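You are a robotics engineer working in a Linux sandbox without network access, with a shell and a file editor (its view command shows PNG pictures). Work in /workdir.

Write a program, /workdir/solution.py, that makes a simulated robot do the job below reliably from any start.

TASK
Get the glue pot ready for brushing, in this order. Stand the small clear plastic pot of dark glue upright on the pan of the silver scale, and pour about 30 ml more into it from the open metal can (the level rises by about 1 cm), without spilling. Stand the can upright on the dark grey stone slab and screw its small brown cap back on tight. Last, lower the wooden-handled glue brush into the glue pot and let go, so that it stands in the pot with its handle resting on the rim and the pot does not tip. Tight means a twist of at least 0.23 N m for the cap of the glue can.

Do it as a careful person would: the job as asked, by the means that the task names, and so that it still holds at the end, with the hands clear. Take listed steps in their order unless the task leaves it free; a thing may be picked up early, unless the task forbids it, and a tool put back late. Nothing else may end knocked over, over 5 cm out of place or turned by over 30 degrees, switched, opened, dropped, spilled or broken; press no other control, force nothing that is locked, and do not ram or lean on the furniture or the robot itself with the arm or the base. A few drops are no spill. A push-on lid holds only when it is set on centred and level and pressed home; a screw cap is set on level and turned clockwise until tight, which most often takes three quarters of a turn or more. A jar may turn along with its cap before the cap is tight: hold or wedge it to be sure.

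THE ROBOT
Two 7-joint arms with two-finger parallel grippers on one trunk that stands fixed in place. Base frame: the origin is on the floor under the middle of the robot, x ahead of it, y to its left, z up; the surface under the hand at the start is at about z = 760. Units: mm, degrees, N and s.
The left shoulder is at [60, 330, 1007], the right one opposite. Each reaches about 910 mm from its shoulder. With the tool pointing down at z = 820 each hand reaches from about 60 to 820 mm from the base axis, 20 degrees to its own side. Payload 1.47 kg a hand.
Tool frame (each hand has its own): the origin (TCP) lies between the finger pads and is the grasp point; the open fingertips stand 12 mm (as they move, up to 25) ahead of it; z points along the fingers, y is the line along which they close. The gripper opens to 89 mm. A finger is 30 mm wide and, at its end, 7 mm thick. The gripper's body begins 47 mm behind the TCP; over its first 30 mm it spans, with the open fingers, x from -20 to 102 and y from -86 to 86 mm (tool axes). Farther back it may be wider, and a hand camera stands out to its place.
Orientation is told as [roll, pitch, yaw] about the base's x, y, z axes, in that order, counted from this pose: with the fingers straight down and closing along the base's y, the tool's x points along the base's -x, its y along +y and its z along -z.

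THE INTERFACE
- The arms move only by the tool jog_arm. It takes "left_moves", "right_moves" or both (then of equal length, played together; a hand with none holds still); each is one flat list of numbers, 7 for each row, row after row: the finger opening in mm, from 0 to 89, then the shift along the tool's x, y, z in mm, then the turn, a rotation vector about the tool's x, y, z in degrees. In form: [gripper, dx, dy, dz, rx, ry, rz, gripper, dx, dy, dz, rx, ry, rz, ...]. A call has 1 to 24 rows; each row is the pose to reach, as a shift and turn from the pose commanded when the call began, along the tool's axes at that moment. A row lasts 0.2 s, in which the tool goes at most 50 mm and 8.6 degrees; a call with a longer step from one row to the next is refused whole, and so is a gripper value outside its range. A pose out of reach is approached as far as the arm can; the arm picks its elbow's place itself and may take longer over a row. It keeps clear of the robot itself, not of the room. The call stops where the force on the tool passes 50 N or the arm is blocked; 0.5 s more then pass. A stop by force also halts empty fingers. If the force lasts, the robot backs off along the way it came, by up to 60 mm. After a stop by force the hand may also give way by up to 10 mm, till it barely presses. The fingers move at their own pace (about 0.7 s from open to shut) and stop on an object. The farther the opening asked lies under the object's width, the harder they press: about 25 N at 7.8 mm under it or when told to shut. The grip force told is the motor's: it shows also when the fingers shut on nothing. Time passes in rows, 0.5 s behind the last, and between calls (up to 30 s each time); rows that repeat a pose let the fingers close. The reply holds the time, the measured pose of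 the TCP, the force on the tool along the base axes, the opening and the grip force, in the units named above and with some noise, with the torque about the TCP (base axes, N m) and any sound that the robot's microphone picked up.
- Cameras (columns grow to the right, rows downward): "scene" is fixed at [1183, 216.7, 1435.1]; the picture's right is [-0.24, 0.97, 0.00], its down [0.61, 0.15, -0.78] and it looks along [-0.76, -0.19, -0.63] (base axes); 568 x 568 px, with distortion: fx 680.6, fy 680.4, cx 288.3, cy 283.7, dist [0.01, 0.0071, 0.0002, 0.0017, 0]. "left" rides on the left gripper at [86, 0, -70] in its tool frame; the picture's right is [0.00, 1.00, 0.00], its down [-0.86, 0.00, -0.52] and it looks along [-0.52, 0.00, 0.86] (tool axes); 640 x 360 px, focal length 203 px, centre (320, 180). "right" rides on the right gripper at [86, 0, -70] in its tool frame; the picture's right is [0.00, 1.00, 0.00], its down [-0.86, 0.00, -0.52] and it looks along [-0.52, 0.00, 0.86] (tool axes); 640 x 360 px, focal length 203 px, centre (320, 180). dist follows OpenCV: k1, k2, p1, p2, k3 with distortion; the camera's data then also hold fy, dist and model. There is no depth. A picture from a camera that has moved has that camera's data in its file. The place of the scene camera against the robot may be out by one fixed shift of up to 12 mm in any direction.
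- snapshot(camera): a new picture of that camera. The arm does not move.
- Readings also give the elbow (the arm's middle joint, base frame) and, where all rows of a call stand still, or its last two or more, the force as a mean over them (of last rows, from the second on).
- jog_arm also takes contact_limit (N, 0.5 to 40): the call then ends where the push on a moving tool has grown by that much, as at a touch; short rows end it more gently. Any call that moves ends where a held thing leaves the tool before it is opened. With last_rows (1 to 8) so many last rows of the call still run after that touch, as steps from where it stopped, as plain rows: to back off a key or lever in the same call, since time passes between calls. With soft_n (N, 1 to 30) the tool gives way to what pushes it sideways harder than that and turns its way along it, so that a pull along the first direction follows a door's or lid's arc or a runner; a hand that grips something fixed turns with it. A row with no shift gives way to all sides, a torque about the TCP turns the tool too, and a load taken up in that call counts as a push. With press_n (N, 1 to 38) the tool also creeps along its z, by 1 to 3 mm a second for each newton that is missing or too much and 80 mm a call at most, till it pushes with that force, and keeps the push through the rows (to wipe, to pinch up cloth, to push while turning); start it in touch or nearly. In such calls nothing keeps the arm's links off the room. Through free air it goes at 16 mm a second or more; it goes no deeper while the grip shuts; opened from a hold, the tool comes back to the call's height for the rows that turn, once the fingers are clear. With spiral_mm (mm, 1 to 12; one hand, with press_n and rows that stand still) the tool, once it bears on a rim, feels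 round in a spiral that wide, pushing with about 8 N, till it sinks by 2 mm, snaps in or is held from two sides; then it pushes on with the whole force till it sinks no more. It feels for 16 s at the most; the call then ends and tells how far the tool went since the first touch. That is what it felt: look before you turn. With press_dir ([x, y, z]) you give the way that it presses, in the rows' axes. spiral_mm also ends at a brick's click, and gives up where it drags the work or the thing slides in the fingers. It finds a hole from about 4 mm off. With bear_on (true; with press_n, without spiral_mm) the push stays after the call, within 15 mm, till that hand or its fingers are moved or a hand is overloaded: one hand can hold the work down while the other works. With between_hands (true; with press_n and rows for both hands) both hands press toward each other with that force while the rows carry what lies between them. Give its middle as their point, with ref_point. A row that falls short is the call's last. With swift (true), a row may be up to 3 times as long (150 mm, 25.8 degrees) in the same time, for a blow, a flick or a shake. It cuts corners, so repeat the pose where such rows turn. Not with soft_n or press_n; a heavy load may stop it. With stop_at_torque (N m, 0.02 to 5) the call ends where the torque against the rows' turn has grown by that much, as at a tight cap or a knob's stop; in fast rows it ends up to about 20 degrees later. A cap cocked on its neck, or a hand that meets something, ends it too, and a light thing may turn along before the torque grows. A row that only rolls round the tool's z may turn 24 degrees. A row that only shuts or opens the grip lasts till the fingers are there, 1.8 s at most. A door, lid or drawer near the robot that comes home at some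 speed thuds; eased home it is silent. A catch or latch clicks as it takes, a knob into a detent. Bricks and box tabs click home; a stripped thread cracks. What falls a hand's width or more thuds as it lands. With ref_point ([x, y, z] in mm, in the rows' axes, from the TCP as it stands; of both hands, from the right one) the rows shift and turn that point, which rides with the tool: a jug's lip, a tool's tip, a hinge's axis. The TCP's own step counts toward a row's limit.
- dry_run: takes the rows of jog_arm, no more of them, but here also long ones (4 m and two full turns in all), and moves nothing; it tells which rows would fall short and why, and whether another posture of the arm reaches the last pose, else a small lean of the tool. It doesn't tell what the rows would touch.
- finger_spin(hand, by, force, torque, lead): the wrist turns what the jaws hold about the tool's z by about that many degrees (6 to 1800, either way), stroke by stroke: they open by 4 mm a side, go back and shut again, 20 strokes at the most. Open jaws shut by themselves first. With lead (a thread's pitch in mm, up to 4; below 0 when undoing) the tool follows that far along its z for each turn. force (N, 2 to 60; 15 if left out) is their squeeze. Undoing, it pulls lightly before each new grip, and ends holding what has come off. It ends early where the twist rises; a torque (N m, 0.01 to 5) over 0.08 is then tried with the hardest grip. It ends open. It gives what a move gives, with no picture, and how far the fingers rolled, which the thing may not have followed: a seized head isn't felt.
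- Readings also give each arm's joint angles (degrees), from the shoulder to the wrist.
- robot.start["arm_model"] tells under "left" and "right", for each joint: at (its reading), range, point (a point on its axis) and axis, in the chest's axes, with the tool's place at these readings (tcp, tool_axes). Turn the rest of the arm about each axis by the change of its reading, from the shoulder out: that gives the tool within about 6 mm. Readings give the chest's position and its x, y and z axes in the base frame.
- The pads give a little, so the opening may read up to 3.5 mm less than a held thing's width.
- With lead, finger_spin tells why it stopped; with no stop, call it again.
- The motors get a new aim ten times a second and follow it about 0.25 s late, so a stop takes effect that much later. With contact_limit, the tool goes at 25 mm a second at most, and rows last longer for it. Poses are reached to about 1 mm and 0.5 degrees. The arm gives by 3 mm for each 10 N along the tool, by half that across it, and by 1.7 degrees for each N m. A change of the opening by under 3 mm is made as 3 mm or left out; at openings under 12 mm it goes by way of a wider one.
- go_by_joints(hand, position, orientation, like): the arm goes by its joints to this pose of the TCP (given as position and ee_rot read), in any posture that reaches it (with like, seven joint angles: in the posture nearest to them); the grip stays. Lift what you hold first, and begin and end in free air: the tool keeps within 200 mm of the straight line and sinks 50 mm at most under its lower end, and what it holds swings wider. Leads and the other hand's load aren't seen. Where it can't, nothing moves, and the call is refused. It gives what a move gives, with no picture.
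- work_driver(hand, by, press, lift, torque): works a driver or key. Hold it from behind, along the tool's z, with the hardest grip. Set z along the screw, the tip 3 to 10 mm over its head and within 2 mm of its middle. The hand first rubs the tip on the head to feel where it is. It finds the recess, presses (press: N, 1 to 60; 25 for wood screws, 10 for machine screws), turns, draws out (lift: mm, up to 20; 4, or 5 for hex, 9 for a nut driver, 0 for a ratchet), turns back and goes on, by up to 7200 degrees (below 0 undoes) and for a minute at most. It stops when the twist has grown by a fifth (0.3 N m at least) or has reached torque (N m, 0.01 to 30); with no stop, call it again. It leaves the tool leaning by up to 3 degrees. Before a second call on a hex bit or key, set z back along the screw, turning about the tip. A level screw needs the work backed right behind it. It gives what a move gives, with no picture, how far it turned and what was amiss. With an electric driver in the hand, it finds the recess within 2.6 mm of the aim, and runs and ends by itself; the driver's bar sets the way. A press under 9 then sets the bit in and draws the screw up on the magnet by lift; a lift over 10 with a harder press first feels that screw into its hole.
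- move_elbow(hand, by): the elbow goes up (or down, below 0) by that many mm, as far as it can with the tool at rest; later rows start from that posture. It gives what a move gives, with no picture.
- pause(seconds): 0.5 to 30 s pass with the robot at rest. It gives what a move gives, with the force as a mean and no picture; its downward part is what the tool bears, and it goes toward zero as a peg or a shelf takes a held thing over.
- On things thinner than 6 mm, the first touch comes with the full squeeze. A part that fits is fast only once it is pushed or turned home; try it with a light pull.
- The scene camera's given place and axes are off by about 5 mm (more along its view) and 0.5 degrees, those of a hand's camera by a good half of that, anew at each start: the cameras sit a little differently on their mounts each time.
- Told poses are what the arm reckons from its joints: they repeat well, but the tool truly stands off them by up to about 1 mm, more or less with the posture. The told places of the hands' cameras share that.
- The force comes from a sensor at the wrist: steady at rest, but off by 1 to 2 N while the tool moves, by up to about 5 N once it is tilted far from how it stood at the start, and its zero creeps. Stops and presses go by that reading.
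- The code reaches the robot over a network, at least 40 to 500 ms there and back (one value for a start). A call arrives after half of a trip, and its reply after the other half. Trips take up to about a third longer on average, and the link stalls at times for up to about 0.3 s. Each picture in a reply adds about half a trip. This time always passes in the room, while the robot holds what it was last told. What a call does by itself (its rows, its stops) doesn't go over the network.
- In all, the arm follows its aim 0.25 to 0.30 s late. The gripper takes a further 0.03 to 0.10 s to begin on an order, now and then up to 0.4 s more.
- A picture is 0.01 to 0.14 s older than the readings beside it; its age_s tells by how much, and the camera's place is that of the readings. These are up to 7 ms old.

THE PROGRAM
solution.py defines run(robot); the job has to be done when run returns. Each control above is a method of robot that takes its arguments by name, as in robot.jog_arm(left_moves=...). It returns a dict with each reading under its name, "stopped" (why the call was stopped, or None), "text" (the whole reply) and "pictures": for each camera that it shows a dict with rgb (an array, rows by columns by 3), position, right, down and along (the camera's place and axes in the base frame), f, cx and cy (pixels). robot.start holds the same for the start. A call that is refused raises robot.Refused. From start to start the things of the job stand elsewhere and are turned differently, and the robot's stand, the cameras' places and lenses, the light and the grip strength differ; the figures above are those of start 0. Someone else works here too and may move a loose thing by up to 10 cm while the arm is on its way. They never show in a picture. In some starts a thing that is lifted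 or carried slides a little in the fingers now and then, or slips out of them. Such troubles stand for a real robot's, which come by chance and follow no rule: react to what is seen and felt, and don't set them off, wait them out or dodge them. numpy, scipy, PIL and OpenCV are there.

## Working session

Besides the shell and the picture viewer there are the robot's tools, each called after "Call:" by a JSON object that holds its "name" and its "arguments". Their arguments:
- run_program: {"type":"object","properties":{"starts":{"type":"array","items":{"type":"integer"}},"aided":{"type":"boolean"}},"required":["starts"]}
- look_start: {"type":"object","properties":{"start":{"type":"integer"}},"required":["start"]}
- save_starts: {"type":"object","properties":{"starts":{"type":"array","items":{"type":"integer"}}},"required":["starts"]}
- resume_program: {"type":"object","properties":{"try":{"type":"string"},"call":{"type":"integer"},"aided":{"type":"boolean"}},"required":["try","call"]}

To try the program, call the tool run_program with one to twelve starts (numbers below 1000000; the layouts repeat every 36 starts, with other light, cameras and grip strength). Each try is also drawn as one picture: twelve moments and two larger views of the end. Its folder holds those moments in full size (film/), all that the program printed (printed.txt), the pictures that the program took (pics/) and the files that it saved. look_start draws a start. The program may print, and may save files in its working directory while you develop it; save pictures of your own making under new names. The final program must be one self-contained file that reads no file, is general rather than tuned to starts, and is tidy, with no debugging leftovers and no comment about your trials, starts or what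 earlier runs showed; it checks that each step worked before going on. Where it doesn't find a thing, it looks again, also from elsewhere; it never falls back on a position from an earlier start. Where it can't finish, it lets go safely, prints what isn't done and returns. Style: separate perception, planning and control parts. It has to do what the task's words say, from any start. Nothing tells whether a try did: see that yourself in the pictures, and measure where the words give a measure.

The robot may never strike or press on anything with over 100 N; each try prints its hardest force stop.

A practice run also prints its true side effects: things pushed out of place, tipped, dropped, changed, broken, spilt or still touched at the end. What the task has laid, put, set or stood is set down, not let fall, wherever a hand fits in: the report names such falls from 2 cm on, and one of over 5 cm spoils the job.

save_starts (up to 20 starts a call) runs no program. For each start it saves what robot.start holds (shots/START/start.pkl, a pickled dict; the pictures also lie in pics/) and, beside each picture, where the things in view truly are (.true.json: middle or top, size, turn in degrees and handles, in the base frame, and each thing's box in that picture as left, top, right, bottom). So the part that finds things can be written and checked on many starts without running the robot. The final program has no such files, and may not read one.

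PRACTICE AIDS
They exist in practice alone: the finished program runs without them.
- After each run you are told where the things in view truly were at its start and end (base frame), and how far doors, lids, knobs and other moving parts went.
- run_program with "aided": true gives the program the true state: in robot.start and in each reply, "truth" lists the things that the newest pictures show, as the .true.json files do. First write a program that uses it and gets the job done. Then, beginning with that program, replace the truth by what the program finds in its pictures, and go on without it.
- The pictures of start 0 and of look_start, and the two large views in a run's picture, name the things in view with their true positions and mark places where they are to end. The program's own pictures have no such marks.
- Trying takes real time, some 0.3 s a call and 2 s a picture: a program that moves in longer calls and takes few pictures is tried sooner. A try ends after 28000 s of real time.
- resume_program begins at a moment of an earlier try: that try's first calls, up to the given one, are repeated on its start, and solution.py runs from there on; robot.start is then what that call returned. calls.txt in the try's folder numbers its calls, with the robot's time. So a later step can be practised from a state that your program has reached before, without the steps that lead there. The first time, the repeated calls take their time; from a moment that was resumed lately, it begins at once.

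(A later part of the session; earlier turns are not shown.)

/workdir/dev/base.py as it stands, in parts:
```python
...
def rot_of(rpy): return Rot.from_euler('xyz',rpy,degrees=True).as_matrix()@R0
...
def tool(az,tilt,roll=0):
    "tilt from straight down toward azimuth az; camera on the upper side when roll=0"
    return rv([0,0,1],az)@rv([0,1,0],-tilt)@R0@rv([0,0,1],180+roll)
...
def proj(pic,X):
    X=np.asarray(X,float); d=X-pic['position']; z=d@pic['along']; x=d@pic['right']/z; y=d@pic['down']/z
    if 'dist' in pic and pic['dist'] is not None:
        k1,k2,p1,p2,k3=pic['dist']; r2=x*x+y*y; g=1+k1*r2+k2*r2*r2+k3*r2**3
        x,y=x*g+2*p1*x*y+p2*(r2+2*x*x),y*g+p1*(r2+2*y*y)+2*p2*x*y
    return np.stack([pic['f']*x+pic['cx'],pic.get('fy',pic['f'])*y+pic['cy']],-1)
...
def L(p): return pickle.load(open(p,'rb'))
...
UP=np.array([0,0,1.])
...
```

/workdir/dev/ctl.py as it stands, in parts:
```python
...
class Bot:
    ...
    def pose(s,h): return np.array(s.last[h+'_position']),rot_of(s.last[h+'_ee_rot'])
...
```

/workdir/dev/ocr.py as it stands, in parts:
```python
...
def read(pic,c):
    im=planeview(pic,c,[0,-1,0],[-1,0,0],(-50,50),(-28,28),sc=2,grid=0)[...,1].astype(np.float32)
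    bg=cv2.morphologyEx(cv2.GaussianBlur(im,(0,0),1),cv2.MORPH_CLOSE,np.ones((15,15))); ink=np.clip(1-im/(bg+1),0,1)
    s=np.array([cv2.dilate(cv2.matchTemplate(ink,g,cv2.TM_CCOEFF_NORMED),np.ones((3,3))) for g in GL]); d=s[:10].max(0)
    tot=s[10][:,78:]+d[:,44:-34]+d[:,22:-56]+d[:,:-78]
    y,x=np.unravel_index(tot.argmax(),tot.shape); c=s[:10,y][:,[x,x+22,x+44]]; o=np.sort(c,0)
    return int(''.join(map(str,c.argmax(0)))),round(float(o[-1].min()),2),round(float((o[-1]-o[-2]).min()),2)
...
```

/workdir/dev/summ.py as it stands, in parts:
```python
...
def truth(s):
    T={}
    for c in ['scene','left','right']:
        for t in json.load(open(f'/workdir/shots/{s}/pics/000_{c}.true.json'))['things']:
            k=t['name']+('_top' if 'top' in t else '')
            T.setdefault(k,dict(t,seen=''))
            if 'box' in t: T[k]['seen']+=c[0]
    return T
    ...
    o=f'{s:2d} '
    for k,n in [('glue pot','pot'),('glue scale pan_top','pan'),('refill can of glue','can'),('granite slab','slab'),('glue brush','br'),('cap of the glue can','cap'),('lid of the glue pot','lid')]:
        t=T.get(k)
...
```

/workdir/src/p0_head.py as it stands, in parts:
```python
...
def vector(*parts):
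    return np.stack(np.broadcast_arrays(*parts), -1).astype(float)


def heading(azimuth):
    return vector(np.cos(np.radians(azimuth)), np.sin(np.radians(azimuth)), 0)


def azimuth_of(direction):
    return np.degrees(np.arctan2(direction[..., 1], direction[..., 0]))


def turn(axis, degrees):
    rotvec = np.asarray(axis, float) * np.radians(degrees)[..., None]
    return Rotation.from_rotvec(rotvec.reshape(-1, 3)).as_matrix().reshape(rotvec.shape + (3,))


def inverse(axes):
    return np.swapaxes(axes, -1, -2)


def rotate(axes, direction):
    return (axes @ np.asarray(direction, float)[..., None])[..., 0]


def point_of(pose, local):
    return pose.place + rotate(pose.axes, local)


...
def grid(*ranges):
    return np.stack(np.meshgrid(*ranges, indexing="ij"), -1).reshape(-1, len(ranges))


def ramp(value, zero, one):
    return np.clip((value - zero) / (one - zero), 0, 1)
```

View /workdir/view/g.png

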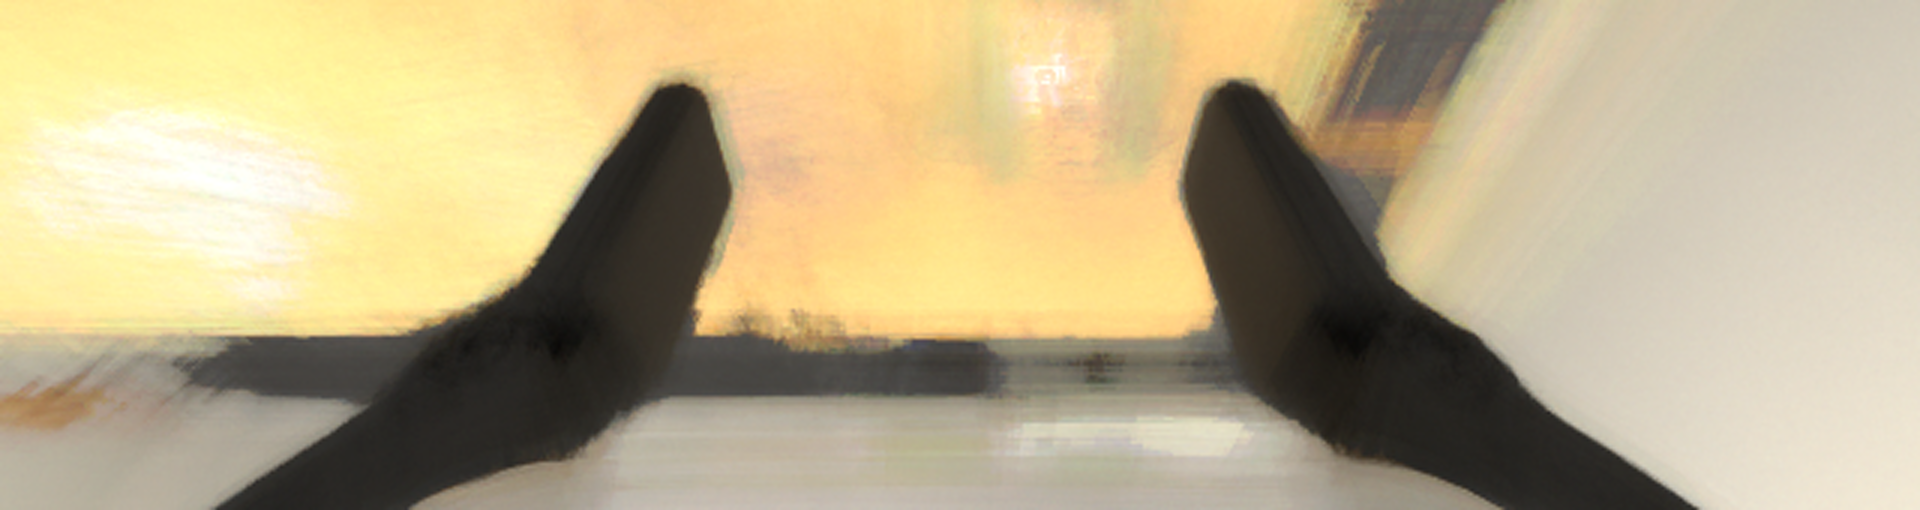

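```bash
cd /workdir/src; cat > p1_perception.py <<'EOF'
# ======================================================================================
# Perception
# ======================================================================================

Part = namedtuple("Part", "cue points normals low high depth")
"""A convex upright prism of one colour cue; depth is how far in from its outline that holds."""
Thing = namedtuple("Thing", "name parts step turns least")
"""Its parts, the search step, the turns to try, and the least score that counts as seen."""
Sighting = namedtuple("Sighting", "pose score")


def disc(cue, radius, low, high, middle=(0, 0)):
    normals = heading(np.arange(0, 360, 15.0))[:, :2]
    return Part(cue, radius * normals + middle, normals, low, high, 0.45 * radius)


def block(cue, half, low, high, middle=(0, 0)):
    points, normals = [], []
    for axis, side in itertools.product((0, 1), (-1, 1)):
        count = 8 if half[1 - axis] >= 0.7 * half[axis] else 2
        for along in np.linspace(-0.8, 0.8, count + 2)[1:-1] * (1.0 if count == 2 else 1.25):
            points.append(np.roll([side, along], axis) * half + middle)
            normals.append(np.roll([side, 0], axis))
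    return Part(cue, np.array(points), np.array(normals), low, high, min(0.8 * min(half), 16))


POT = Thing("glue pot", [disc("glue", 32, 5, 23)], 6, [0], 0.4)
MOUTH = Thing("can", [disc("black", 15, 0, 0)], 4, [0], 0.4)
CAP = Thing("cap", [disc("brown", CAP_RADIUS, 0, CAP_HEIGHT)], 5, [0], 0.4)
SLAB = Thing("slab", [block("stone", SLAB_HALF, 0, 30)], 12, range(0, 90, 9), 0.35)
SCALE = Thing("scale", [block("silver", SCALE_HALF, 3, 18), disc("dim", 11, 19, 19, TARE_BUTTON[:2])],
              12, range(0, 360, 9), 0.3)
BRUSH = Thing("brush", [block("grey", (12, 4.5), 3, 7), block("wood", (61, 6), 2, 9, (73, 0))],
              4, range(0, 360, 4), 0.25)
FERRULE_FROM_TIP = 36.0


class View:
    """A picture with its camera, and maps of colour cues taken relative to the table top."""

    def __init__(self, picture, tool=None, gap=None, offset=np.zeros(3)):
        self.picture, self.tool, self.gap = picture, tool, gap
        self.place = np.array(picture["position"], float)
        self.axes = np.array([picture["right"], picture["down"], picture["along"]], float)
        if tool is not None:
            self.place += tool.axes @ offset
        self.rgb = picture["rgb"].astype(np.float32) + 2
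        self.cues = self._cues()
        if tool is not None:
            hidden = self._own_hand()
            for cue in self.cues.values():
                cue[hidden] = np.nan

    def _cues(self):
        red, green, blue = np.moveaxis(self.rgb, -1, 0)
        tan = (red > 1.08 * green) & (red < 1.7 * green) & (green > 1.2 * blue) & (green > 60)
        table = np.median(self.rgb[tan], 0) if tan.sum() > 500 else np.float32([225, 175, 105])
        red, light, blue = np.moveaxis(np.log(self.rgb / table), -1, 0)
        warm, cool = red - light, blue - red
        grey = ramp(cool, 0.15, 0.45)
        return {
            "glue": ramp(light, -0.55, -1.15) * ramp(warm, -0.15, 0.0) * ramp(warm, 0.72, 0.6),
            "black": ramp(light, -0.9, -1.7) * ramp(warm, 0.25, 0.1),
            "brown": ramp(warm, 0.04, 0.22) * ramp(warm, 0.72, 0.6) * ramp(light, -0.1, -0.35),
            "stone": grey * ramp(light, 0.05, -0.15),
            "silver": grey * ramp(light, -0.55, -0.2),
            "grey": grey,
            "dim": ramp(light, -0.2, -0.8),
            "wood": ramp(3 * warm - light, 0.0, 0.8) * (1 - grey),
        }

    def _own_hand(self):
        """Mask of the pixels that the camera's own gripper may cover."""
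        mask = np.zeros(self.rgb.shape[:2], np.uint8)
        mask[332:] = 1
        half, share = self.gap / 2, self.gap / 89
        tip = 25 - 12 * share ** 3
        finger = grid([-16, 16], [half, half + 9], [tip - 44, tip])
        link = np.vstack([grid([-19, 19], [half + 2, half + 21], [tip - 42]),
                          grid([-19, 19], [0.6 * half, 54 + 34 * share], [-58])])
        for corners, side in itertools.product((finger, link), (-1, 1)):
            outline = self.project(point_of(self.tool, corners * [1, side, 1]))
            cv2.fillConvexPoly(mask, cv2.convexHull(np.int32(np.round(outline))), 1)
        return cv2.dilate(mask, np.ones((3, 3), np.uint8)) > 0

    def project(self, points):
        picture = self.picture
        x, y, depth = np.moveaxis((points - self.place) @ self.axes.T, -1, 0)
        x, y = (np.where(depth > 5, part / np.maximum(depth, 5), 5.0) for part in (x, y))
        if picture.get("dist") is not None:
            k1, k2, p1, p2, k3 = picture["dist"]
            r2 = np.minimum(x * x + y * y, 1.0)
            gain = 1 + r2 * (k1 + r2 * (k2 + r2 * k3))
            x, y = (x * gain + 2 * p1 * x * y + p2 * (r2 + 2 * x * x),
                    y * gain + 2 * p2 * x * y + p1 * (r2 + 2 * y * y))
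        return vector(picture["f"] * x + picture["cx"] - 0.5,
                      (picture.get("fy") or picture["f"]) * y + picture["cy"] - 0.5)

    def sample(self, image, points):
        """Values of an image of this view at points in space; NaN outside it."""
        column, row = np.moveaxis(self.project(points), -1, 0)
        return map_coordinates(image, [row, column], order=1, cval=np.nan)

    def pixel_size(self, place):
        return np.linalg.norm(place - self.place) / self.picture["f"]


def refine(score_of, start, span, rounds):
    """Climbs a score on shrinking grids; score_of takes rows of parameters and the grid's scale."""
    best = np.array(start, float)
    steps = grid(*[np.linspace(-1, 1, 7) if width else [0.0] for width in span])
    for scale in 0.55 ** np.arange(rounds):
        trials = best + steps * span * scale
        scores = score_of(trials, scale)
        best = trials[scores >= scores.max() - 1e-3].mean(0)
    return best


def camera_offset(views):
    """How far a hand's camera sits from its told place, in tool axes, by its open fingers."""
    def edge_contrast(view, offsets):
        half, light = view.gap / 2, np.log(view.rgb.mean(-1))
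        edges = [((-15, half, -20), (-15, half, 8), (-1, -1, 0)),
                 ((-11, half, 12), (10, half, 12), (0, -1, 1)),
                 ((15, half + 2.5, 12), (15, half + 6, 12), (1, 0, 1)),
                 ((15, half + 7, -20), (15, half + 7, 8), (1, 1, 0))]
        total = 0.0
        for (start, end, outward), side in itertools.product(edges, (-1, 1)):
            points = np.linspace(start, end, 8) + np.multiply.outer([-1, -0.4, 0.4, 1], outward)[:, None]
            values = view.sample(light, point_of(view.tool, points * [1, side, 1])
                                 - (offsets @ view.tool.axes.T)[:, None, None])
            total += np.clip(values[:, 2:].mean(1) - values[:, :2].mean(1), -1, 2).mean(1)
        return total

    def score_of(offsets, _=None):
        return sum(edge_contrast(view, offsets) for view in views)

    coarse = grid(*[np.arange(-7, 7.1, 1.4)] * 3)
    return refine(score_of, coarse[score_of(coarse).argmax()], [1.5] * 3, 4)


def contrast(view, part, poses, reach):
    """For each pose: how much stronger the part's cue is inside its outline than outside."""
    eye = rotate(inverse(poses.axes), view.place - poses.place)
    facing = ((eye[:, None, :2] - part.points) * part.normals).sum(-1) > 0
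    reach = min(max(reach, 2.2 * view.pixel_size(poses.place.mean(0))), part.depth)
    rings = part.points + reach * np.multiply.outer([-1, -0.4, 0.4, 1], part.normals)
    local = vector(rings[..., 0], rings[..., 1], np.where(facing, part.low, part.high)[:, None])
    points = poses.place[:, None, None] + local @ inverse(poses.axes)[:, None]
    values = view.sample(view.cues[part.cue], points)
    step = values[:, :2].mean(1) - values[:, 2:].mean(1)
    return np.nansum(step, 1) / np.maximum((~np.isnan(step)).sum(1), 0.6 * len(part.points))


def match(views, thing, poses, reach):
    """How well a thing at each pose agrees with each view, from 0 to 1."""
    scores = np.array([[contrast(view, part, poses, reach) for part in thing.parts] for view in views])
    return (scores.mean(1) + scores.min(1)) / 2


def standing(parameters, level):
    x, y, yaw = np.moveaxis(np.asarray(parameters, float), -1, 0)
    return Pose(vector(x, y, level), turn(UP, yaw))


def find_standing(views, thing, level, near=None, within=None):
    """The best sighting of a thing that stands on a level, near a place or anywhere in reach."""
    if near is None:
        places = grid(np.arange(290, 960, thing.step), np.arange(-470, 470, thing.step))
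    else:
        places = near[:2] + grid(*[np.arange(-within, within + 1, thing.step)] * 2)
    first = thing.parts[0]
    reaches = np.abs((first.points * first.normals).sum(1))
    probes = heading(np.arange(0, 360, 45.0)) * [[[0.6 * reaches.min()]], [[1.5 * reaches.max()]]]
    probes = vector(*places.T, level + first.high)[:, None, None] + probes
    values = np.nan_to_num([view.sample(view.cues[first.cue], probes) for view in views]).mean((0, 3))
    likely = places[np.argsort(0.7 * values[:, 1] - values[:, 0])[:120]]
    trials = np.array([(*place, yaw) for place in likely for yaw in thing.turns])

    def score_of(rows, scale):
        return match(views, thing, standing(rows, level), 1.6 * thing.step * scale).mean(0)

    spin = thing.turns[1] if len(thing.turns) > 1 else 0
    best = refine(score_of, trials[score_of(trials, 1).argmax()], [thing.step, thing.step, spin], 6)
    score = match(views, thing, standing(best[None], level), 1.6 * thing.step).max()
    return Sighting(standing(best, level), score)


EOF
cat > /workdir/dev/build.sh <<'EOF'
cd /workdir/src; cat p*.py > /workdir/dev/sol.py
EOF
sh /workdir/dev/build.sh; cd ../dev; cat > tp1.py <<'EOF'
import sys,time,warnings
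from sol import *
from base import L,rot_of
from summ import truth
np.set_printoptions(precision=1,suppress=True,linewidth=200)
def mk(d,h,off=np.zeros(3),pic=None): return View(pic or d['pictures'][h],Pose(np.array(d[h+'_position']),rot_of(d[h+'_ee_rot'])),d[h+'_finger_gap'],off)
if __name__=='__main__':
  O=[]
  for s in range(36):
    d=L(f'/workdir/shots/{s}/start.pkl'); o=[]
    for h in('left','right'):
        t0=time.time(); v=mk(d,h); off=camera_offset([v]); o.append(off); told=v.tool.axes.T@(v.place-v.tool.place); o.append(told-CAMERA_IN_TOOL)
    O+=[o[0]+o[1],o[2]+o[3]]; print(s,*o,round(time.time()-t0,2))
  O=np.array(O); print(O.mean(0),O.std(0))
EOF
python tp1.py
```

```text
0 [-1.9  1.2  2.9] [0.3 0.5 0.1] [-4.5 -1.6  2.5] [ 0.9 -0.9 -0.8] 0.22
1 [0.7 1.9 3. ] [-0.2 -0.4 -0.1] [-5.3 -1.2  4.3] [ 0.4  1.2 -0.8] 0.21
2 [ 4.   0.7 -1.8] [ 0.7 -0.3  0. ] [0.5 2.1 4.7] [-0.7  0.3 -0.9] 0.16
3 [-2.9  1.6 -3.3] [ 0.7 -0.1  0.4] [-4.7  0.7  8.5] [ 1.   0.6 -0.8] 0.11
4 [0.2 1.2 0.9] [-0.2 -0.7 -0. ] [ 3.  -1.7  0.1] [-0.3  1.2 -1.4] 0.11
5 [-2.5 -2.8  0.1] [0.6 0.4 0.1] [1.  4.4 5.5] [ 0.9 -1.3 -1.1] 0.16
6 [ 4.1 -0.3 -4.3] [ 0.4  0.7 -0.1] [-2.4  4.5  0.7] [ 1.2 -0.9 -1. ] 0.16
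7 [-2.3  0.3  6. ] [ 0.3  0.6 -0.1] [-1.4  1.5  2.6] [ 1.1 -0.5 -0.7] 0.15
8 [ 1.3  1.6 -0.7] [ 0.5  0.2 -0.3] [0.4 0.7 4.7] [ 0.1 -1.1 -1. ] 0.16
9 [-1.8  0.3 -1.8] [0.8 0.5 0.1] [-1.7  0.5  3.4] [ 0.1 -1.1 -1.3] 0.15
10 [3.5 1.  1.3] [-0.1  0.  -0.1] [-2.1  3.   5.2] [ 0.9  0.4 -0.8] 0.15
11 [ 1.  -1.1  2. ] [ 0.9 -0.4  0.1] [ 1.4  3.2 -1. ] [-0.9 -0.1 -0.8] 0.15
12 [-2.1 -0.4  3. ] [0.3 0.3 0. ] [-2.8  1.3 -0.2] [ 0.5 -0.8 -0.9] 0.14
13 [-3.4 -1.8  6.1] [-0.1  0.2  0.3] [-1.1 -1.8  1.6] [ 1.1 -0.3 -0.6] 0.15
14 [ 3.1 -0.7  2.1] [-0.4 -0.2 -0.1] [-1.6 -1.4  6.1] [ 1.1  1.  -1.4] 0.13
15 [-0.4 -1.6 -4.3] [0.6 0.4 0. ] [-7.   2.9  2.2] [ 2.6 -0.9  0.8] 0.16
16 [-2.3  2.6 -2.4] [ 0.7 -0.2 -0.1] [3.1 2.1 1.8] [-0.9 -0.1 -0.9] 0.16
17 [0.2 3.  7.4] [-0.  -0.3 -0.1] [ 0.7 -1.6 -1.5] [ 1.1  0.9 -0.8] 0.17
18 [-1.7  1.9  7.5] [-0.4 -0.1  0.2] [-0.3 -0.7  2.7] [ 1.   1.2 -1.1] 0.14
19 [-2.5  0.2  6.7] [ 0.3 -0.5 -0.1] [ 6.5 -2.4 -0.5] [-0.6  0.8 -0.9] 0.11
20 [-0.8  1.8 -0.4] [ 0.4 -0.8 -0.1] [-0.1 -2.1  5.6] [-0.7  0.8 -1.1] 0.11
21 [-1.4 -0.5  4.3] [0.7 0.4 0.1] [-1.1 -0.5  6.1] [-0.2 -0.6 -0.8] 0.1
22 [-0.4  1.7  2.9] [-0.1 -0.1 -0. ] [ 1.2  1.2 -1.9] [ 0.4  1.  -0.7] 0.11
23 [-1.4 -2.5  2.8] [0.2 0.2 0. ] [-2.1  0.4  1.8] [ 0.9 -0.7 -0.8] 0.14
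24 [-2.2  0.1  1.6] [ 0.6 -0.2 -0.2] [1.4 0.8 1.9] [-0.6 -0.  -0.8] 0.11
25 [-1.  -1.2  0.7] [ 0.5 -0.4 -0.1] [-1.2 -1.4  4.9] [-0.2  0.8 -0.9] 0.11
26 [-3.2  2.2  3.4] [-0.5  0.2 -0.1] [-1.  -4.  -0.6] [ 1.3  0.7 -0.8] 0.11
27 [-0.5 -0.1 -2. ] [-0.3 -0.2 -0.1] [-0.3  0.1  4.4] [ 0.8  0.8 -0.8] 0.1
28 [ 1.4 -0.4  2.7] [ 0.  -0.4 -0.3] [-2.2 -0.9  3.7] [ 1.1  1.  -1. ] 0.11
29 [-2.1  1.3  3. ] [ 0.5  0.4 -0.1] [-3.5  0.4  5.7] [ 0.4 -0.7 -0.5] 0.11
30 [-4.4 -0.6  5.3] [ 0.6 -0.2  0. ] [ 1.4 -2.   2. ] [-0.8 -0.2 -0.7] 0.1
31 [-1.1 -3.4  4. ] [ 0.   0.5 -0.1] [-4.6  3.4  5.7] [ 1.1 -0.9 -1.1] 0.11
32 [-2.4  2.5  4.4] [-0.3 -0.1 -0.2] [-2.  -0.4 10. ] [ 1.3  0.6 -1. ] 0.1
33 [1.3 1.4 1.8] [0.7 0.4 0.1] [3.2 4.2 4.8] [ 0.  -0.9 -0.8] 0.1
34 [-0.6  2.3  3.4] [0.1 0.5 0.1] [-2.5  2.3  1.5] [ 1.1 -0.6 -0.9] 0.12
35 [-1.4 -1.4  3.6] [ 0.6 -0.6  0. ] [1.5 2.2 2. ] [-1.   0.  -0.6] 0.1
[-0.4  0.4  2.1] [2.1 1.7 2.9]
```

```bash
cd /workdir/dev; cat > tp2.py <<'EOF'
from tp1 import *
import glob
for f in ['010_start0/'+n for n in 'ls pot1 pot4 pot7 can1 can3 can6 slab1 cap0 cap2 on0 on1'.split()]:
    d=L(f'/workdir/runs/{f}.pkl'); v=mk(d['last'],'left',pic=d['pic']); print(f,v.tool.axes.T@(v.place-v.tool.place)-CAMERA_IN_TOOL, (v.axes@v.tool.axes).ravel()*100, camera_offset([v])+v.tool.axes.T@(v.place-v.tool.place)-CAMERA_IN_TOOL if v.gap>88 else '')
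# per edge residuals
res=[]
for s in range(36):
    d=L(f'/workdir/shots/{s}/start.pkl')
    for h in('left','right'):
        v=mk(d,h); off=camera_offset([v]); v=mk(d,h,off); half=v.gap/2; light=v.rgb.mean(-1); r=[]
        edges = [((-15, half, -20), (-15, half, -8), (0, -1, 0)),((-15, half, -4), (-15, half, 8), (0, -1, 0)),
                 ((-11, half, 12), (-1, half, 12), (0, -1, 0)),((1, half, 12), (10, half, 12), (0, -1, 0)),
                 ((15, half + 2.5, 12), (15, half + 6, 12), (0, 0, 1)),
                 ((15, half + 7, -20), (15, half + 7, -8), (0, 1, 0)),((15, half + 7, -2), (15, half + 7, 8), (0, 1, 0))]
        for a,b,o in edges:
          for side in(-1,1):
            t=np.linspace(-3,3,61); P=np.linspace(a,b,8)+np.multiply.outer(t,o)[:,None]; val=v.sample(light,point_of(v.tool,P*[1,side,1])).mean(1); g=np.gradient(val); g=np.maximum(g-.4*g.max(),0); r.append((g*t).sum()/g.sum() if val[-1]>2*val[0] else np.nan)
        res.append(r)
res=np.array(res); np.set_printoptions(precision=2); print(np.nanmedian(res,0)); print(np.nanstd(res,0))
EOF
python tp2.py
```

```text
010_start0/ls [0.7 0.4 0.2] [ -0.  100.   -0.1 -85.5  -0.1 -51.8 -51.8   0.1  85.5] [-1.6  1.6  2.7]
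010_start0/pot1 [0.4 0.3 0. ] [ -0.  100.   -0.1 -85.5  -0.1 -51.8 -51.8   0.1  85.5] [-1.8  1.6  2.7]
010_start0/pot4 [0.5 0.6 0. ] [ -0.1 100.   -0.1 -85.6  -0.1 -51.7 -51.7   0.   85.6] 
010_start0/pot7 [ 0.2  0.1 -0.6] [ -0.  100.   -0.1 -85.5  -0.1 -51.9 -51.9   0.1  85.5] [-1.7  1.5  2.8]
010_start0/can1 [ 0.2 -0.4 -0.3] [ -0.2 100.   -0.1 -85.7  -0.2 -51.6 -51.6  -0.   85.7] [-1.6  1.9  2.2]
010_start0/can3 [ 0.5 -0.7 -0.3] [ -0.  100.    0.  -85.6  -0.  -51.7 -51.7  -0.   85.6] [-1.6  1.8  2.2]
010_start0/can6 [-0.2 -0.2 -0.6] [ -0.1 100.    0.  -85.7  -0.1 -51.6 -51.6  -0.   85.7] 
010_start0/slab1 [ 0.1 -0.9  0. ] [ -0.1 100.    0.1 -85.6  -0.  -51.6 -51.6  -0.1  85.6] 
010_start0/cap0 [-0.4 -0.1 -0.3] [ -0.2 100.    0.  -85.6  -0.2 -51.7 -51.7  -0.1  85.6] [-1.5  2.   2.3]
010_start0/cap2 [-0.1 -0.1 -0.3] [ -0.2 100.   -0.1 -85.6  -0.2 -51.7 -51.7   0.   85.6] 
010_start0/on0 [-0.6 -0.5  0.2] [ -0.2 100.    0.  -85.7  -0.2 -51.6 -51.6  -0.1  85.7] 
010_start0/on1 [-0.3 -0.8  0.4] [ -0.1 100.    0.1 -85.6  -0.  -51.8 -51.8  -0.1  85.6] 
[ 0.03  0.07  0.02 -0.03  0.41  0.35  0.43  0.4   0.01  0.05  0.85  1.03 -0.02  0.02]
[0.14 0.45 0.44 0.35 0.15 0.32 0.21 0.35 0.31 0.41 0.31 0.39 0.18 0.35]
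```

```bash
cd /workdir/src; python - <<'EOF'
s=open('p1_perception.py').read()
s=s.replace('''        self.place = np.array(picture["position"], float)
        self.axes = np.array([picture["right"], picture["down"], picture["along"]], float)
        if tool is not None:
            self.place += tool.axes @ offset
''','''        self.place = np.array(picture["position"]) if tool is None else point_of(tool, mount)
        self.axes = np.array([picture["right"], picture["down"], picture["along"]], float)
''').replace("offset=np.zeros(3)):","mount=CAMERA_IN_TOOL):")
s=s.replace('''                 ((-11, half, 12), (10, half, 12), (0, -1, 1)),''','''                 ((-11, half, 12.5), (10, half, 12.5), (0, -1, 1)),''')
s=s.replace('''                 ((15, half + 7, -20), (15, half + 7, 8), (1, 1, 0))]''','''                 ((15, half + 7, -2), (15, half + 7, 8), (1, 1, 0)),
                 ((15, half + 8, -20), (15, half + 8, -8), (1, 1, 0))]''')
open('p1_perception.py','w').write(s)
EOF
sh ../dev/build.sh; cd ../dev; sed -i 's/d\[h+._finger_gap.\],off)/d[h+"_finger_gap"],CAMERA_IN_TOOL+off)/' tp1.py; cat > tp3.py <<'EOF'
from tp1 import *
def truths(s):
    T=truth(s); c=lambda k,key='centre': np.array(T[k][key])
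    return {'glue pot':(c('glue pot'),0,360),'can':(c('refill can of glue'),0,360),'cap':(c('cap of the glue can'),0,360),
      'slab':(c('granite slab_top','top'),T['granite slab_top']['yaw'],90),'scale':(c('glue scale pan_top','top')-[18,0,0],0,360),'brush':(c('glue brush')-[49,0,0],0,360)}
ALL=[(POT,TABLE),(MOUTH,TABLE+166),(CAP,TABLE),(SLAB,TABLE),(SCALE,TABLE),(BRUSH,TABLE)]
if __name__=='__main__':
  cams=sys.argv[1]; S=eval(sys.argv[2]) if len(sys.argv)>2 else range(36)
  for s in S:
    d=L(f'/workdir/shots/{s}/start.pkl'); V=[]; t0=time.time()
    for h in('left','right'):
        if h[0] in cams: V.append(mk(d,h,camera_offset([mk(d,h)])))
    if 's' in cams: V.append(View(d['pictures']['scene']))
    T=truths(s); o=f'{s:2d} '
    for th,lv in ALL:
        r=find_standing(V,th,lv); c,yaw,per=T[th.name]; e=(r.pose.place-c)[:2]; dy=(azimuth_of(r.pose.axes[:,0])-yaw+per/2)%per-per/2
        bad='*' if np.abs(e).max()>12 or (len(th.turns)>1 and abs(dy)>8) else ' '
        o+=f'{bad}{th.name[-4:]} {e[0]:5.1f},{e[1]:5.1f}'+(f',{dy:4.0f}' if len(th.turns)>1 else '')+f' {r.score:.2f}|'
    print(o,round(time.time()-t0,1),flush=True)
EOF
python tp3.py lr
```

```text
 0   pot  -0.7, -1.8 0.55| can  -0.2, -1.9 0.95| cap   0.1, -0.4 0.87| slab   4.3,  4.5,   1 0.86| cale   1.2, -3.5,  -1 0.64|*rush   4.9,522.7, -98 0.29| 1.9
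 1   pot  -2.2, -2.7 0.59|*can 248.5,-42.2 0.57| cap  -1.2,  0.7 0.92| slab  -9.2,  1.9,  -0 0.62| cale  -3.7,  2.3,   2 0.52|*rush 386.2,-215.2,  12 0.38| 1.8
 2   pot  -1.3, -0.7 0.60| can   0.4,  2.0 0.78| cap   0.8,  1.7 0.96| slab  -5.2, -1.2,   1 0.72|*cale -32.3, -1.6,   0 0.34| rush   0.5,  1.2,   1 0.58| 1.8
 3   pot   3.1,  1.2 0.64| can   0.3,  1.5 0.85| cap  -2.3,  6.4 0.79| slab  -9.4,-11.1,   1 0.67| cale   3.3,  2.7,  -0 0.61| rush  -5.4,  5.8,   3 0.49| 2.4
 4   pot  -3.7, -1.6 0.59| can  -1.2,  1.2 0.81| cap  -0.9,  1.5 0.96|*slab  -5.7,-13.3,  -0 0.79| cale  -0.5, -1.6,  -1 0.58| rush  -3.6,  0.7,   1 0.56| 1.8
 5   pot   0.2,  0.7 0.59| can   1.0,  1.8 0.85| cap   2.1,  3.2 0.93| slab  -2.3,  0.8,   0 0.58| cale   0.9,  2.5,   0 0.63| rush   0.1,  3.0,   1 0.53| 1.7
 6   pot   0.3, -0.9 0.64| can   0.0,  0.2 0.88| cap   0.2,  1.3 0.87| slab  -5.0, -1.9,   1 0.67| cale   3.2, -2.8,  -1 0.65| rush  -1.4, -0.0,   0 0.52| 1.8
 7   pot  -2.0, -2.7 0.53| can  -1.9, -1.0 0.70| cap  -0.4, -0.7 0.89| slab  -0.8,  6.6,  -0 0.65| cale   2.4, -5.0,  -1 0.36| rush  -0.2, -1.6,   1 0.55| 1.8
 8   pot  -2.9, -3.6 0.61|*can 263.0,-41.4 0.47| cap  -0.8, -0.7 0.90| slab -10.7, -0.7,  -1 0.64| cale   0.2, -5.6,  -2 0.56| rush   0.1, -2.1,   2 0.49| 1.7
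 9   pot  -1.2,  0.5 0.57| can  -1.9,  2.2 0.75| cap  -0.3,  3.5 0.95| slab  -7.7,  0.1,   0 0.66| cale  -0.1,  2.6,   1 0.56| rush   1.0,  2.9,   1 0.53| 1.7
10   pot  -2.3, -1.8 0.69| can  -2.0,  1.2 0.71| cap  -2.4,  1.1 0.88| slab -10.6, -3.5,  -1 0.69| cale  -1.4, -0.0,   0 0.60|*rush -241.3,-265.5,  84 0.31| 1.7
11   pot  -2.9, -3.9 0.65| can  -3.6, -0.7 0.77| cap  -0.6, -1.3 0.89| slab  -8.5, -0.8,   0 0.59| cale  -0.3, -3.7,  -0 0.58| rush  -0.8, -1.8,   2 0.49| 1.7
12   pot  -3.1, -0.5 0.56| can  -1.1,  1.2 0.68| cap   0.6,  0.6 0.97| slab  -8.3,  1.3,   5 0.58| cale   0.1, -1.8,  -1 0.62| rush  -0.7,  0.3,   0 0.58| 1.8
13   pot  -2.4, -2.4 0.60| can  -0.6, -1.2 0.86| cap  -2.4,  1.1 0.85|*slab -15.5,  1.4,  -1 0.75| cale   2.3, -5.8,  -4 0.55| rush  -3.6,  1.3,   1 0.57| 1.9
14   pot  -0.0, -1.7 0.57| can   0.8,  0.9 0.82| cap   2.9,  0.1 0.95| slab  -3.7, -1.6,   1 0.68| cale   1.8, -1.8,  -1 0.61| rush   4.5, -0.7,   1 0.60| 1.8
15   pot  -1.4, -1.6 0.59| can   0.5,  0.5 0.79| cap   1.2, -0.1 0.99|*slab  16.4,  2.3,   0 0.63| cale   0.1, -1.1,   0 0.63| rush  -0.4, -0.4,   1 0.50| 1.8
16   pot  -4.2, -1.8 0.55| can  -0.5,  0.5 0.70| cap   1.3,  0.3 0.90| slab  -6.4, -2.7,   2 0.74| cale   0.0, -0.7,  -0 0.46| rush   0.8, -0.1,   0 0.51| 1.8
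17   pot  -0.8, -2.4 0.59| can  -2.0, -1.7 0.74| cap   0.1, -0.3 0.98| slab  -8.5, -1.8,  -0 0.70| cale   2.5, -6.0,  -3 0.54| rush  -0.5, -1.3,   1 0.53| 1.8
18   pot  -3.7, -8.0 0.58| can  -3.3, -4.1 0.85| cap  -0.3, -0.8 0.98| slab  -5.3,  4.2,   0 0.77| cale  -2.7,-10.8,  -2 0.62| rush   0.6,  1.9,   3 0.58| 1.9
19   pot   0.2, -0.5 0.60| can   1.3,  1.7 0.76| cap   1.5,  1.0 0.94| slab  -0.4,  1.3,  -1 0.76| cale   3.6, -1.0,  -1 0.67| rush   2.6,  0.7,  -0 0.57| 1.7
20   pot   0.6, -0.0 0.61| can   1.3, -0.1 0.86| cap   1.2,  0.9 0.91| slab  -5.0, -0.7,   1 0.62| cale   2.3, -0.7,  -0 0.66| rush   2.2,  0.3,   1 0.53| 1.7
21   pot  -4.7, -2.0 0.53| can  -2.6,  1.6 0.73| cap  -1.3,  0.6 0.94| slab -11.0,  1.3,  -0 0.61| cale  -1.0, -4.1,  -2 0.49| rush  -1.8, -0.0,   1 0.55| 1.7
22   pot  -0.2, -1.8 0.59| can  -0.9, -0.0 0.85| cap   2.2,  0.2 0.91| slab  -2.5,  2.5,   0 0.59| cale   2.4, -1.6,  -1 0.62| rush   1.9, -1.6,   2 0.49| 1.7
23   pot  -1.6,  0.2 0.57| can  -0.1,  1.6 0.74| cap   2.4, -0.2 0.93| slab  11.2, -4.6,   0 0.70| cale   0.5,  0.3,   0 0.55| rush   1.3,  1.8,   3 0.54| 1.8
24   pot  -3.4, -0.7 0.55| can  -2.6,  0.7 0.73| cap  -0.1,  0.5 0.80| slab  -9.8,  4.4,  -2 0.72| cale  -0.5, -0.5,   1 0.63| rush  -2.3,  0.8,   1 0.44| 1.8
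25   pot  -1.5, -1.6 0.67| can  -1.8,  1.1 0.75| cap  -1.0,  0.4 0.91| slab  -8.6, -2.4,   2 0.63| cale   1.9, -2.9,  -1 0.61| rush  -2.0, -0.3,   1 0.53| 1.7
26   pot  -2.4,  1.6 0.65| can  -0.4,  2.3 0.82| cap  -0.8,  2.1 0.88| slab  -7.8,  1.6,   0 0.74| cale  -1.2,  1.2,   0 0.63| rush  -0.7,  2.1,   0 0.39| 1.7
27   pot  -1.2, -2.7 0.63| can   0.1,  0.2 0.72| cap   0.4,  0.3 0.92| slab  -6.3, -4.2,  -1 0.77| cale   4.2, -4.1,  -2 0.58| rush  -0.2, -0.0,   1 0.48| 1.8
28   pot  -1.9, -0.4 0.58| can  -1.4,  2.1 0.80| cap   0.3,  1.9 0.90|*slab  25.1, -4.2,  -3 0.64| cale   0.8, -1.4,  -1 0.57| rush  -0.4,  1.3,  -0 0.53| 2.1
29   pot  -3.0,  0.5 0.62| can  -2.2,  1.7 0.71| cap  -1.5,  1.1 0.95| slab  -8.1, -9.5,  -0 0.70|*cale -35.0, -1.0,  -0 0.33| rush  -3.9,  1.2,   1 0.50| 1.6
30   pot  -1.6, -0.9 0.60| can  -0.5,  0.7 0.93| cap  -0.6,  1.4 0.89| slab  -8.0, -2.3,  -1 0.72| cale   0.1, -1.0,  -0 0.63| rush  -2.1,  0.2,   2 0.41| 1.7
31   pot  -1.4, -2.3 0.56| can  -1.4,  0.2 0.79| cap   0.6,  0.7 0.94|*slab  18.3,  5.4,  -0 0.53| cale   2.7, -5.4,  -3 0.57| rush   2.6,  1.3,   2 0.54| 1.8
32   pot  -2.4, -1.6 0.62|*can 322.9,117.5 0.42| cap  -1.8,  0.4 0.92| slab  -7.8,  0.6,   0 0.70|*cale -34.7,  0.2,   0 0.36| rush  -1.2, -0.7,   1 0.56| 1.6
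33   pot  -1.2, -1.7 0.59| can  -0.5,  0.9 0.89| cap   1.3,  0.8 0.96| slab  -5.7,  0.9,  -2 0.73| cale   0.7, -0.7,  -0 0.58| rush   0.6,  0.3,   1 0.58| 1.8
34   pot  -4.2, -2.3 0.57|*can -41.0,-336.2 0.53| cap  -2.2,  0.2 0.96| slab -11.4, -1.2,   1 0.67| cale  -7.0,  2.5,   4 0.52| rush  -0.1,  0.7,   1 0.57| 1.8
35   pot   0.3, -0.4 0.58| can   0.7,  0.6 0.84| cap   1.4,  2.1 0.95| slab  -3.1,  0.3,   2 0.68| cale   2.1,  0.6,  -1 0.64| rush   1.1,  1.5,   1 0.57| 1.7
```

```bash
cd /workdir/dev; cat > tp4.py <<'EOF'
from tp1 import *
rows=[]
for s,h,cues in eval(sys.argv[1]):
    d=L(f'/workdir/shots/{s}/start.pkl'); v=mk(d,h)
    ims=[d['pictures'][h]['rgb'][:,:,::-1].copy()]
    for c in cues:
        m=v.cues[c]; im=np.repeat((np.nan_to_num(m)*255).astype(np.uint8)[...,None],3,2); im[np.isnan(m)]=ims[0][np.isnan(m)]//2+np.uint8([0,0,100]); cv2.putText(im,f'{s} {h} {c}',(5,20),0,.6,(0,255,0),2); ims.append(im)
    rows.append(np.hstack(ims))
cv2.imwrite('/workdir/view/g.png',np.vstack(rows))
EOF
python tp4.py "[(1,'left',['black','wood']),(1,'right',['black','wood']),(29,'left',['stone','silver']),(28,'right',['stone','silver'])]"
```

```text
(no output)
```

View /workdir/view/g.png

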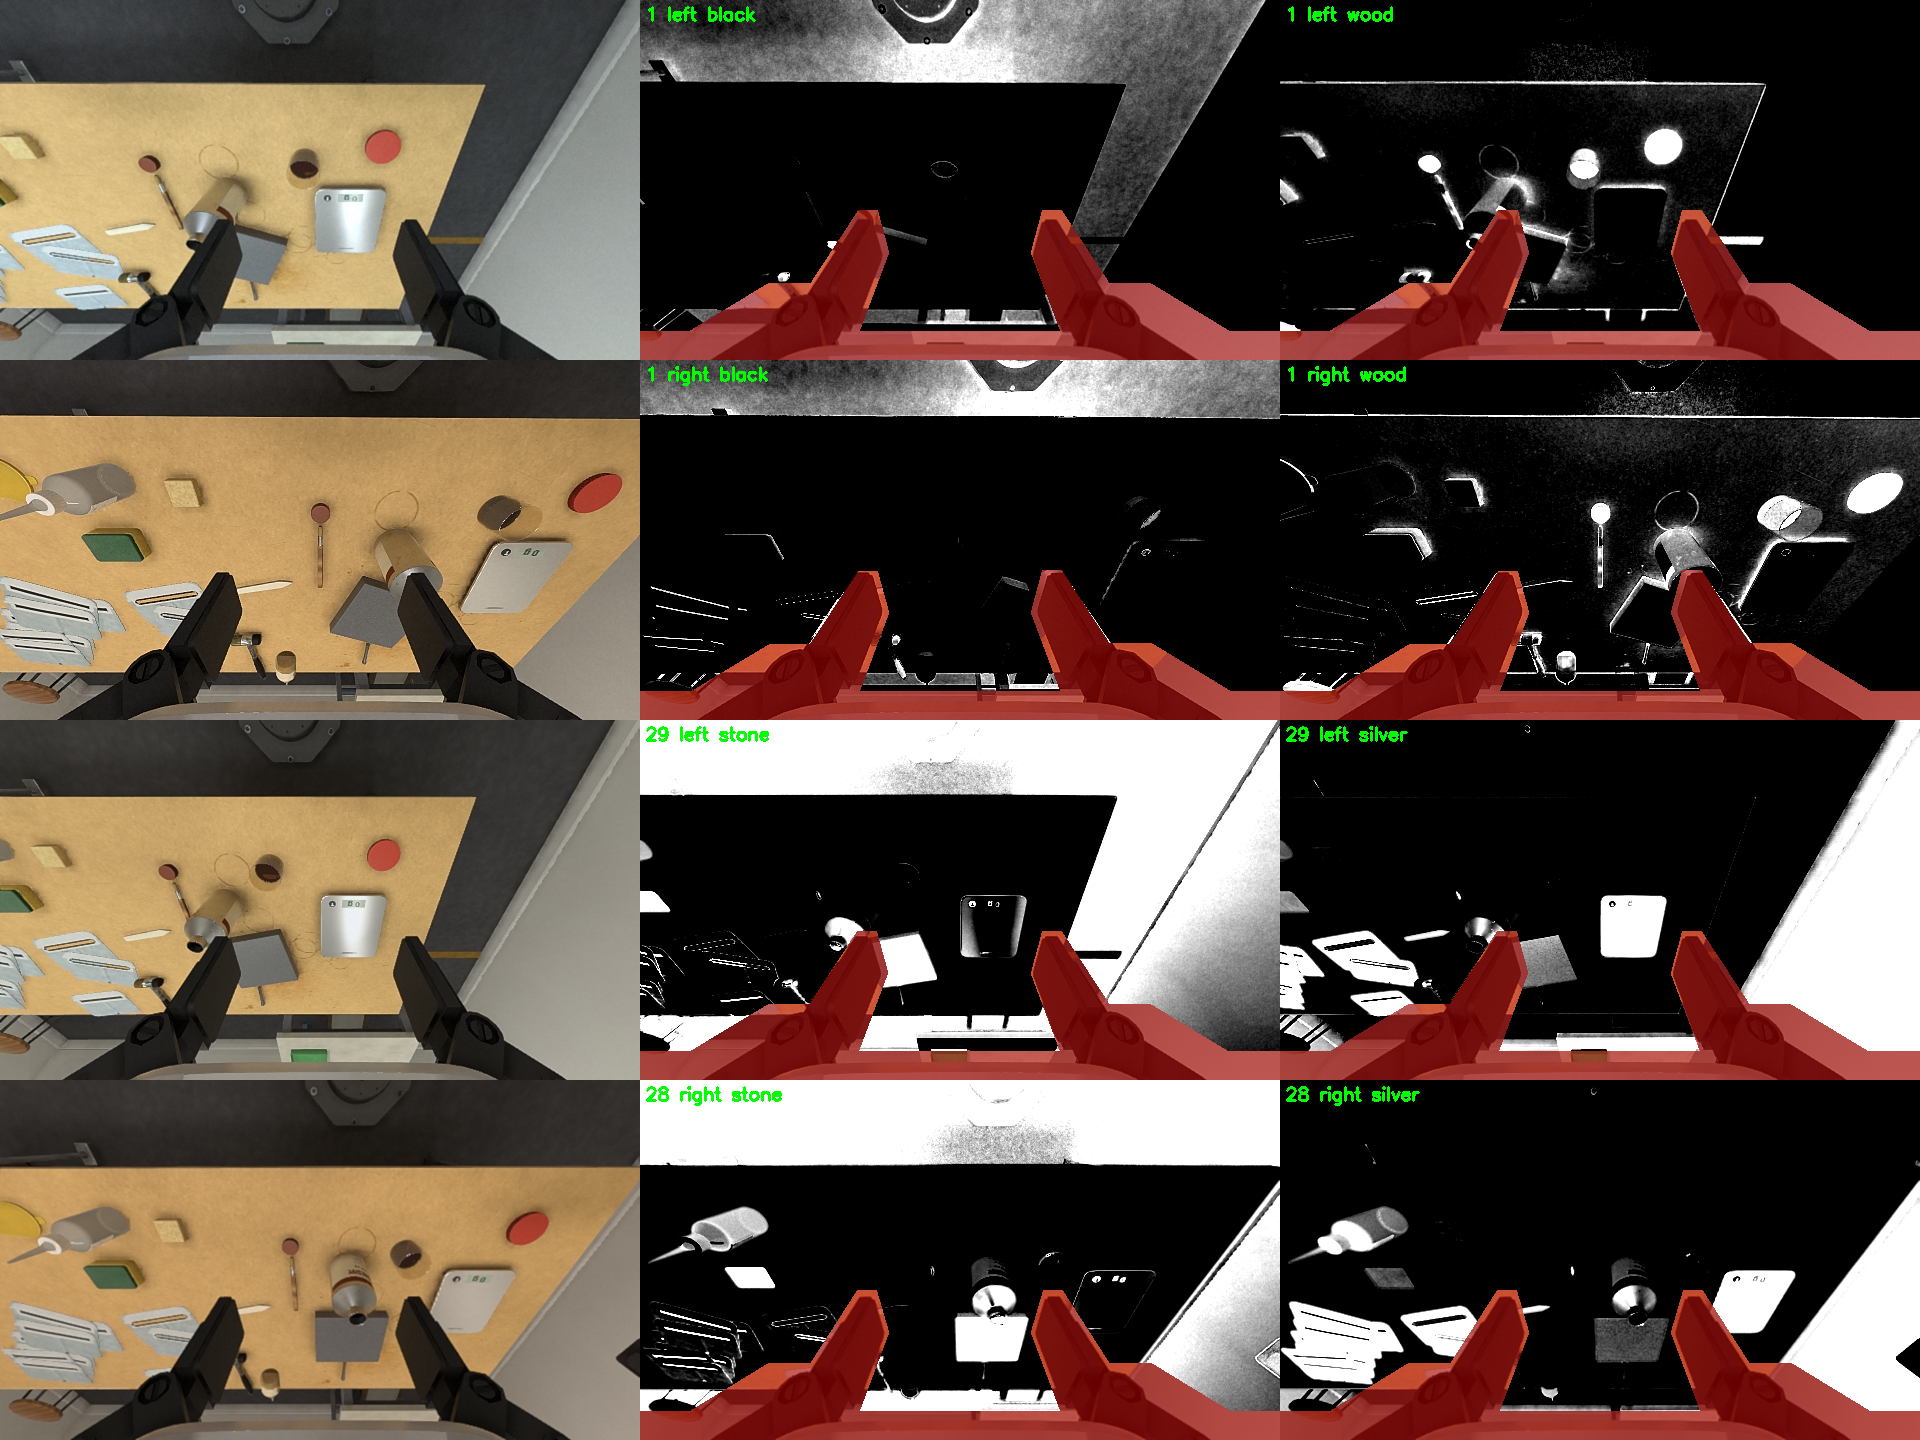

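```bash
cd /workdir/dev; cat > tp5.py <<'EOF'
from tp3 import *
tiles=[]
for s in range(36):
    d=L(f'/workdir/shots/{s}/start.pkl'); T=truths(s); o=f'{s:2d} '
    for h in('left','right'):
        v=mk(d,h,camera_offset([mk(d,h)])); c=T['brush'][0]
        P=standing(np.r_[c[:2],0]+grid(np.arange(-6,7,2.),np.arange(-4,5,1.),[0]),TABLE)
        sc=np.array([contrast(v,p,P,6) for p in BRUSH.parts]); i=sc.sum(0).argmax(); o+=f' {h} {sc[0,i]:.2f} {sc[1,i]:.2f}'
        X=vector(*np.meshgrid(np.arange(-50,150,1.),np.arange(-16,16,1.)),765)+np.r_[c[:2],0]
        im=np.stack([np.nan_to_num(v.sample(v.rgb[...,k],X)) for k in(2,1,0)],-1); g=np.nan_to_num(v.sample(v.cues['grey'],X))*255; w=np.nan_to_num(v.sample(v.cues['wood'],X))*255
        t=np.vstack([im,np.stack([g,g,w],-1)]).clip(0,255).astype(np.uint8).copy(); cv2.putText(t,f'{s}{h[0]}',(0,60),0,.35,(0,255,0),1); tiles.append(t)
    print(o)
cv2.imwrite('/workdir/view/g.png',cv2.resize(np.vstack([np.hstack(tiles[i:i+6]) for i in range(0,72,6)]),None,fx=1.5,fy=1.5))
EOF
python tp5.py | paste - - -
```

```text
 0  left 0.18 0.18 right 0.70 0.54	 1  left 0.68 0.38 right 0.63 0.53	 2  left 0.54 0.56 right 0.75 0.49
 3  left 0.39 0.00 right 0.60 0.55	 4  left 0.08 0.14 right 0.78 0.50	 5  left 0.66 0.48 right 0.57 0.53
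 6  left 0.46 0.22 right 0.56 0.52	 7  left 0.62 0.49 right 0.62 0.39	 8  left 0.59 0.56 right 0.65 0.52
 9  left 0.03 0.08 right 0.72 0.44	10  left 0.42 -0.02 right 0.69 0.30	11  left 0.60 0.18 right 0.52 0.51
12  left 0.64 0.15 right 0.76 0.50	13  left 0.67 0.55 right 0.68 0.54	14  left 0.57 0.61 right 0.58 0.51
15  left 0.56 0.46 right 0.76 0.37	16  left 0.62 0.01 right 0.68 0.44	17  left 0.73 0.39 right 0.61 0.48
18  left 0.61 0.56 right 0.81 0.55	19  left 0.59 0.27 right 0.55 0.57	20  left 0.66 0.08 right 0.58 0.54
21  left 0.70 0.20 right 0.78 0.43	22  left 0.58 0.49 right 0.67 0.48	23  left 0.73 0.42 right 0.70 0.49
24  left 0.66 0.42 right 0.59 0.54	25  left 0.56 0.25 right 0.66 0.52	26  left 0.50 0.46 right 0.48 0.55
27  left 0.58 0.43 right 0.51 0.49	28  left 0.67 0.00 right 0.64 0.49	29  left 0.55 0.20 right 0.64 0.45
30  left 0.71 0.50 right 0.69 0.49	31  left 0.69 0.48 right 0.74 0.51	32  left 0.53 0.55 right 0.65 0.43
33  left 0.62 0.51 right 0.63 0.39	34  left 0.58 0.57 right 0.65 0.48	35  left 0.54 0.62 right 0.77 0.47
```

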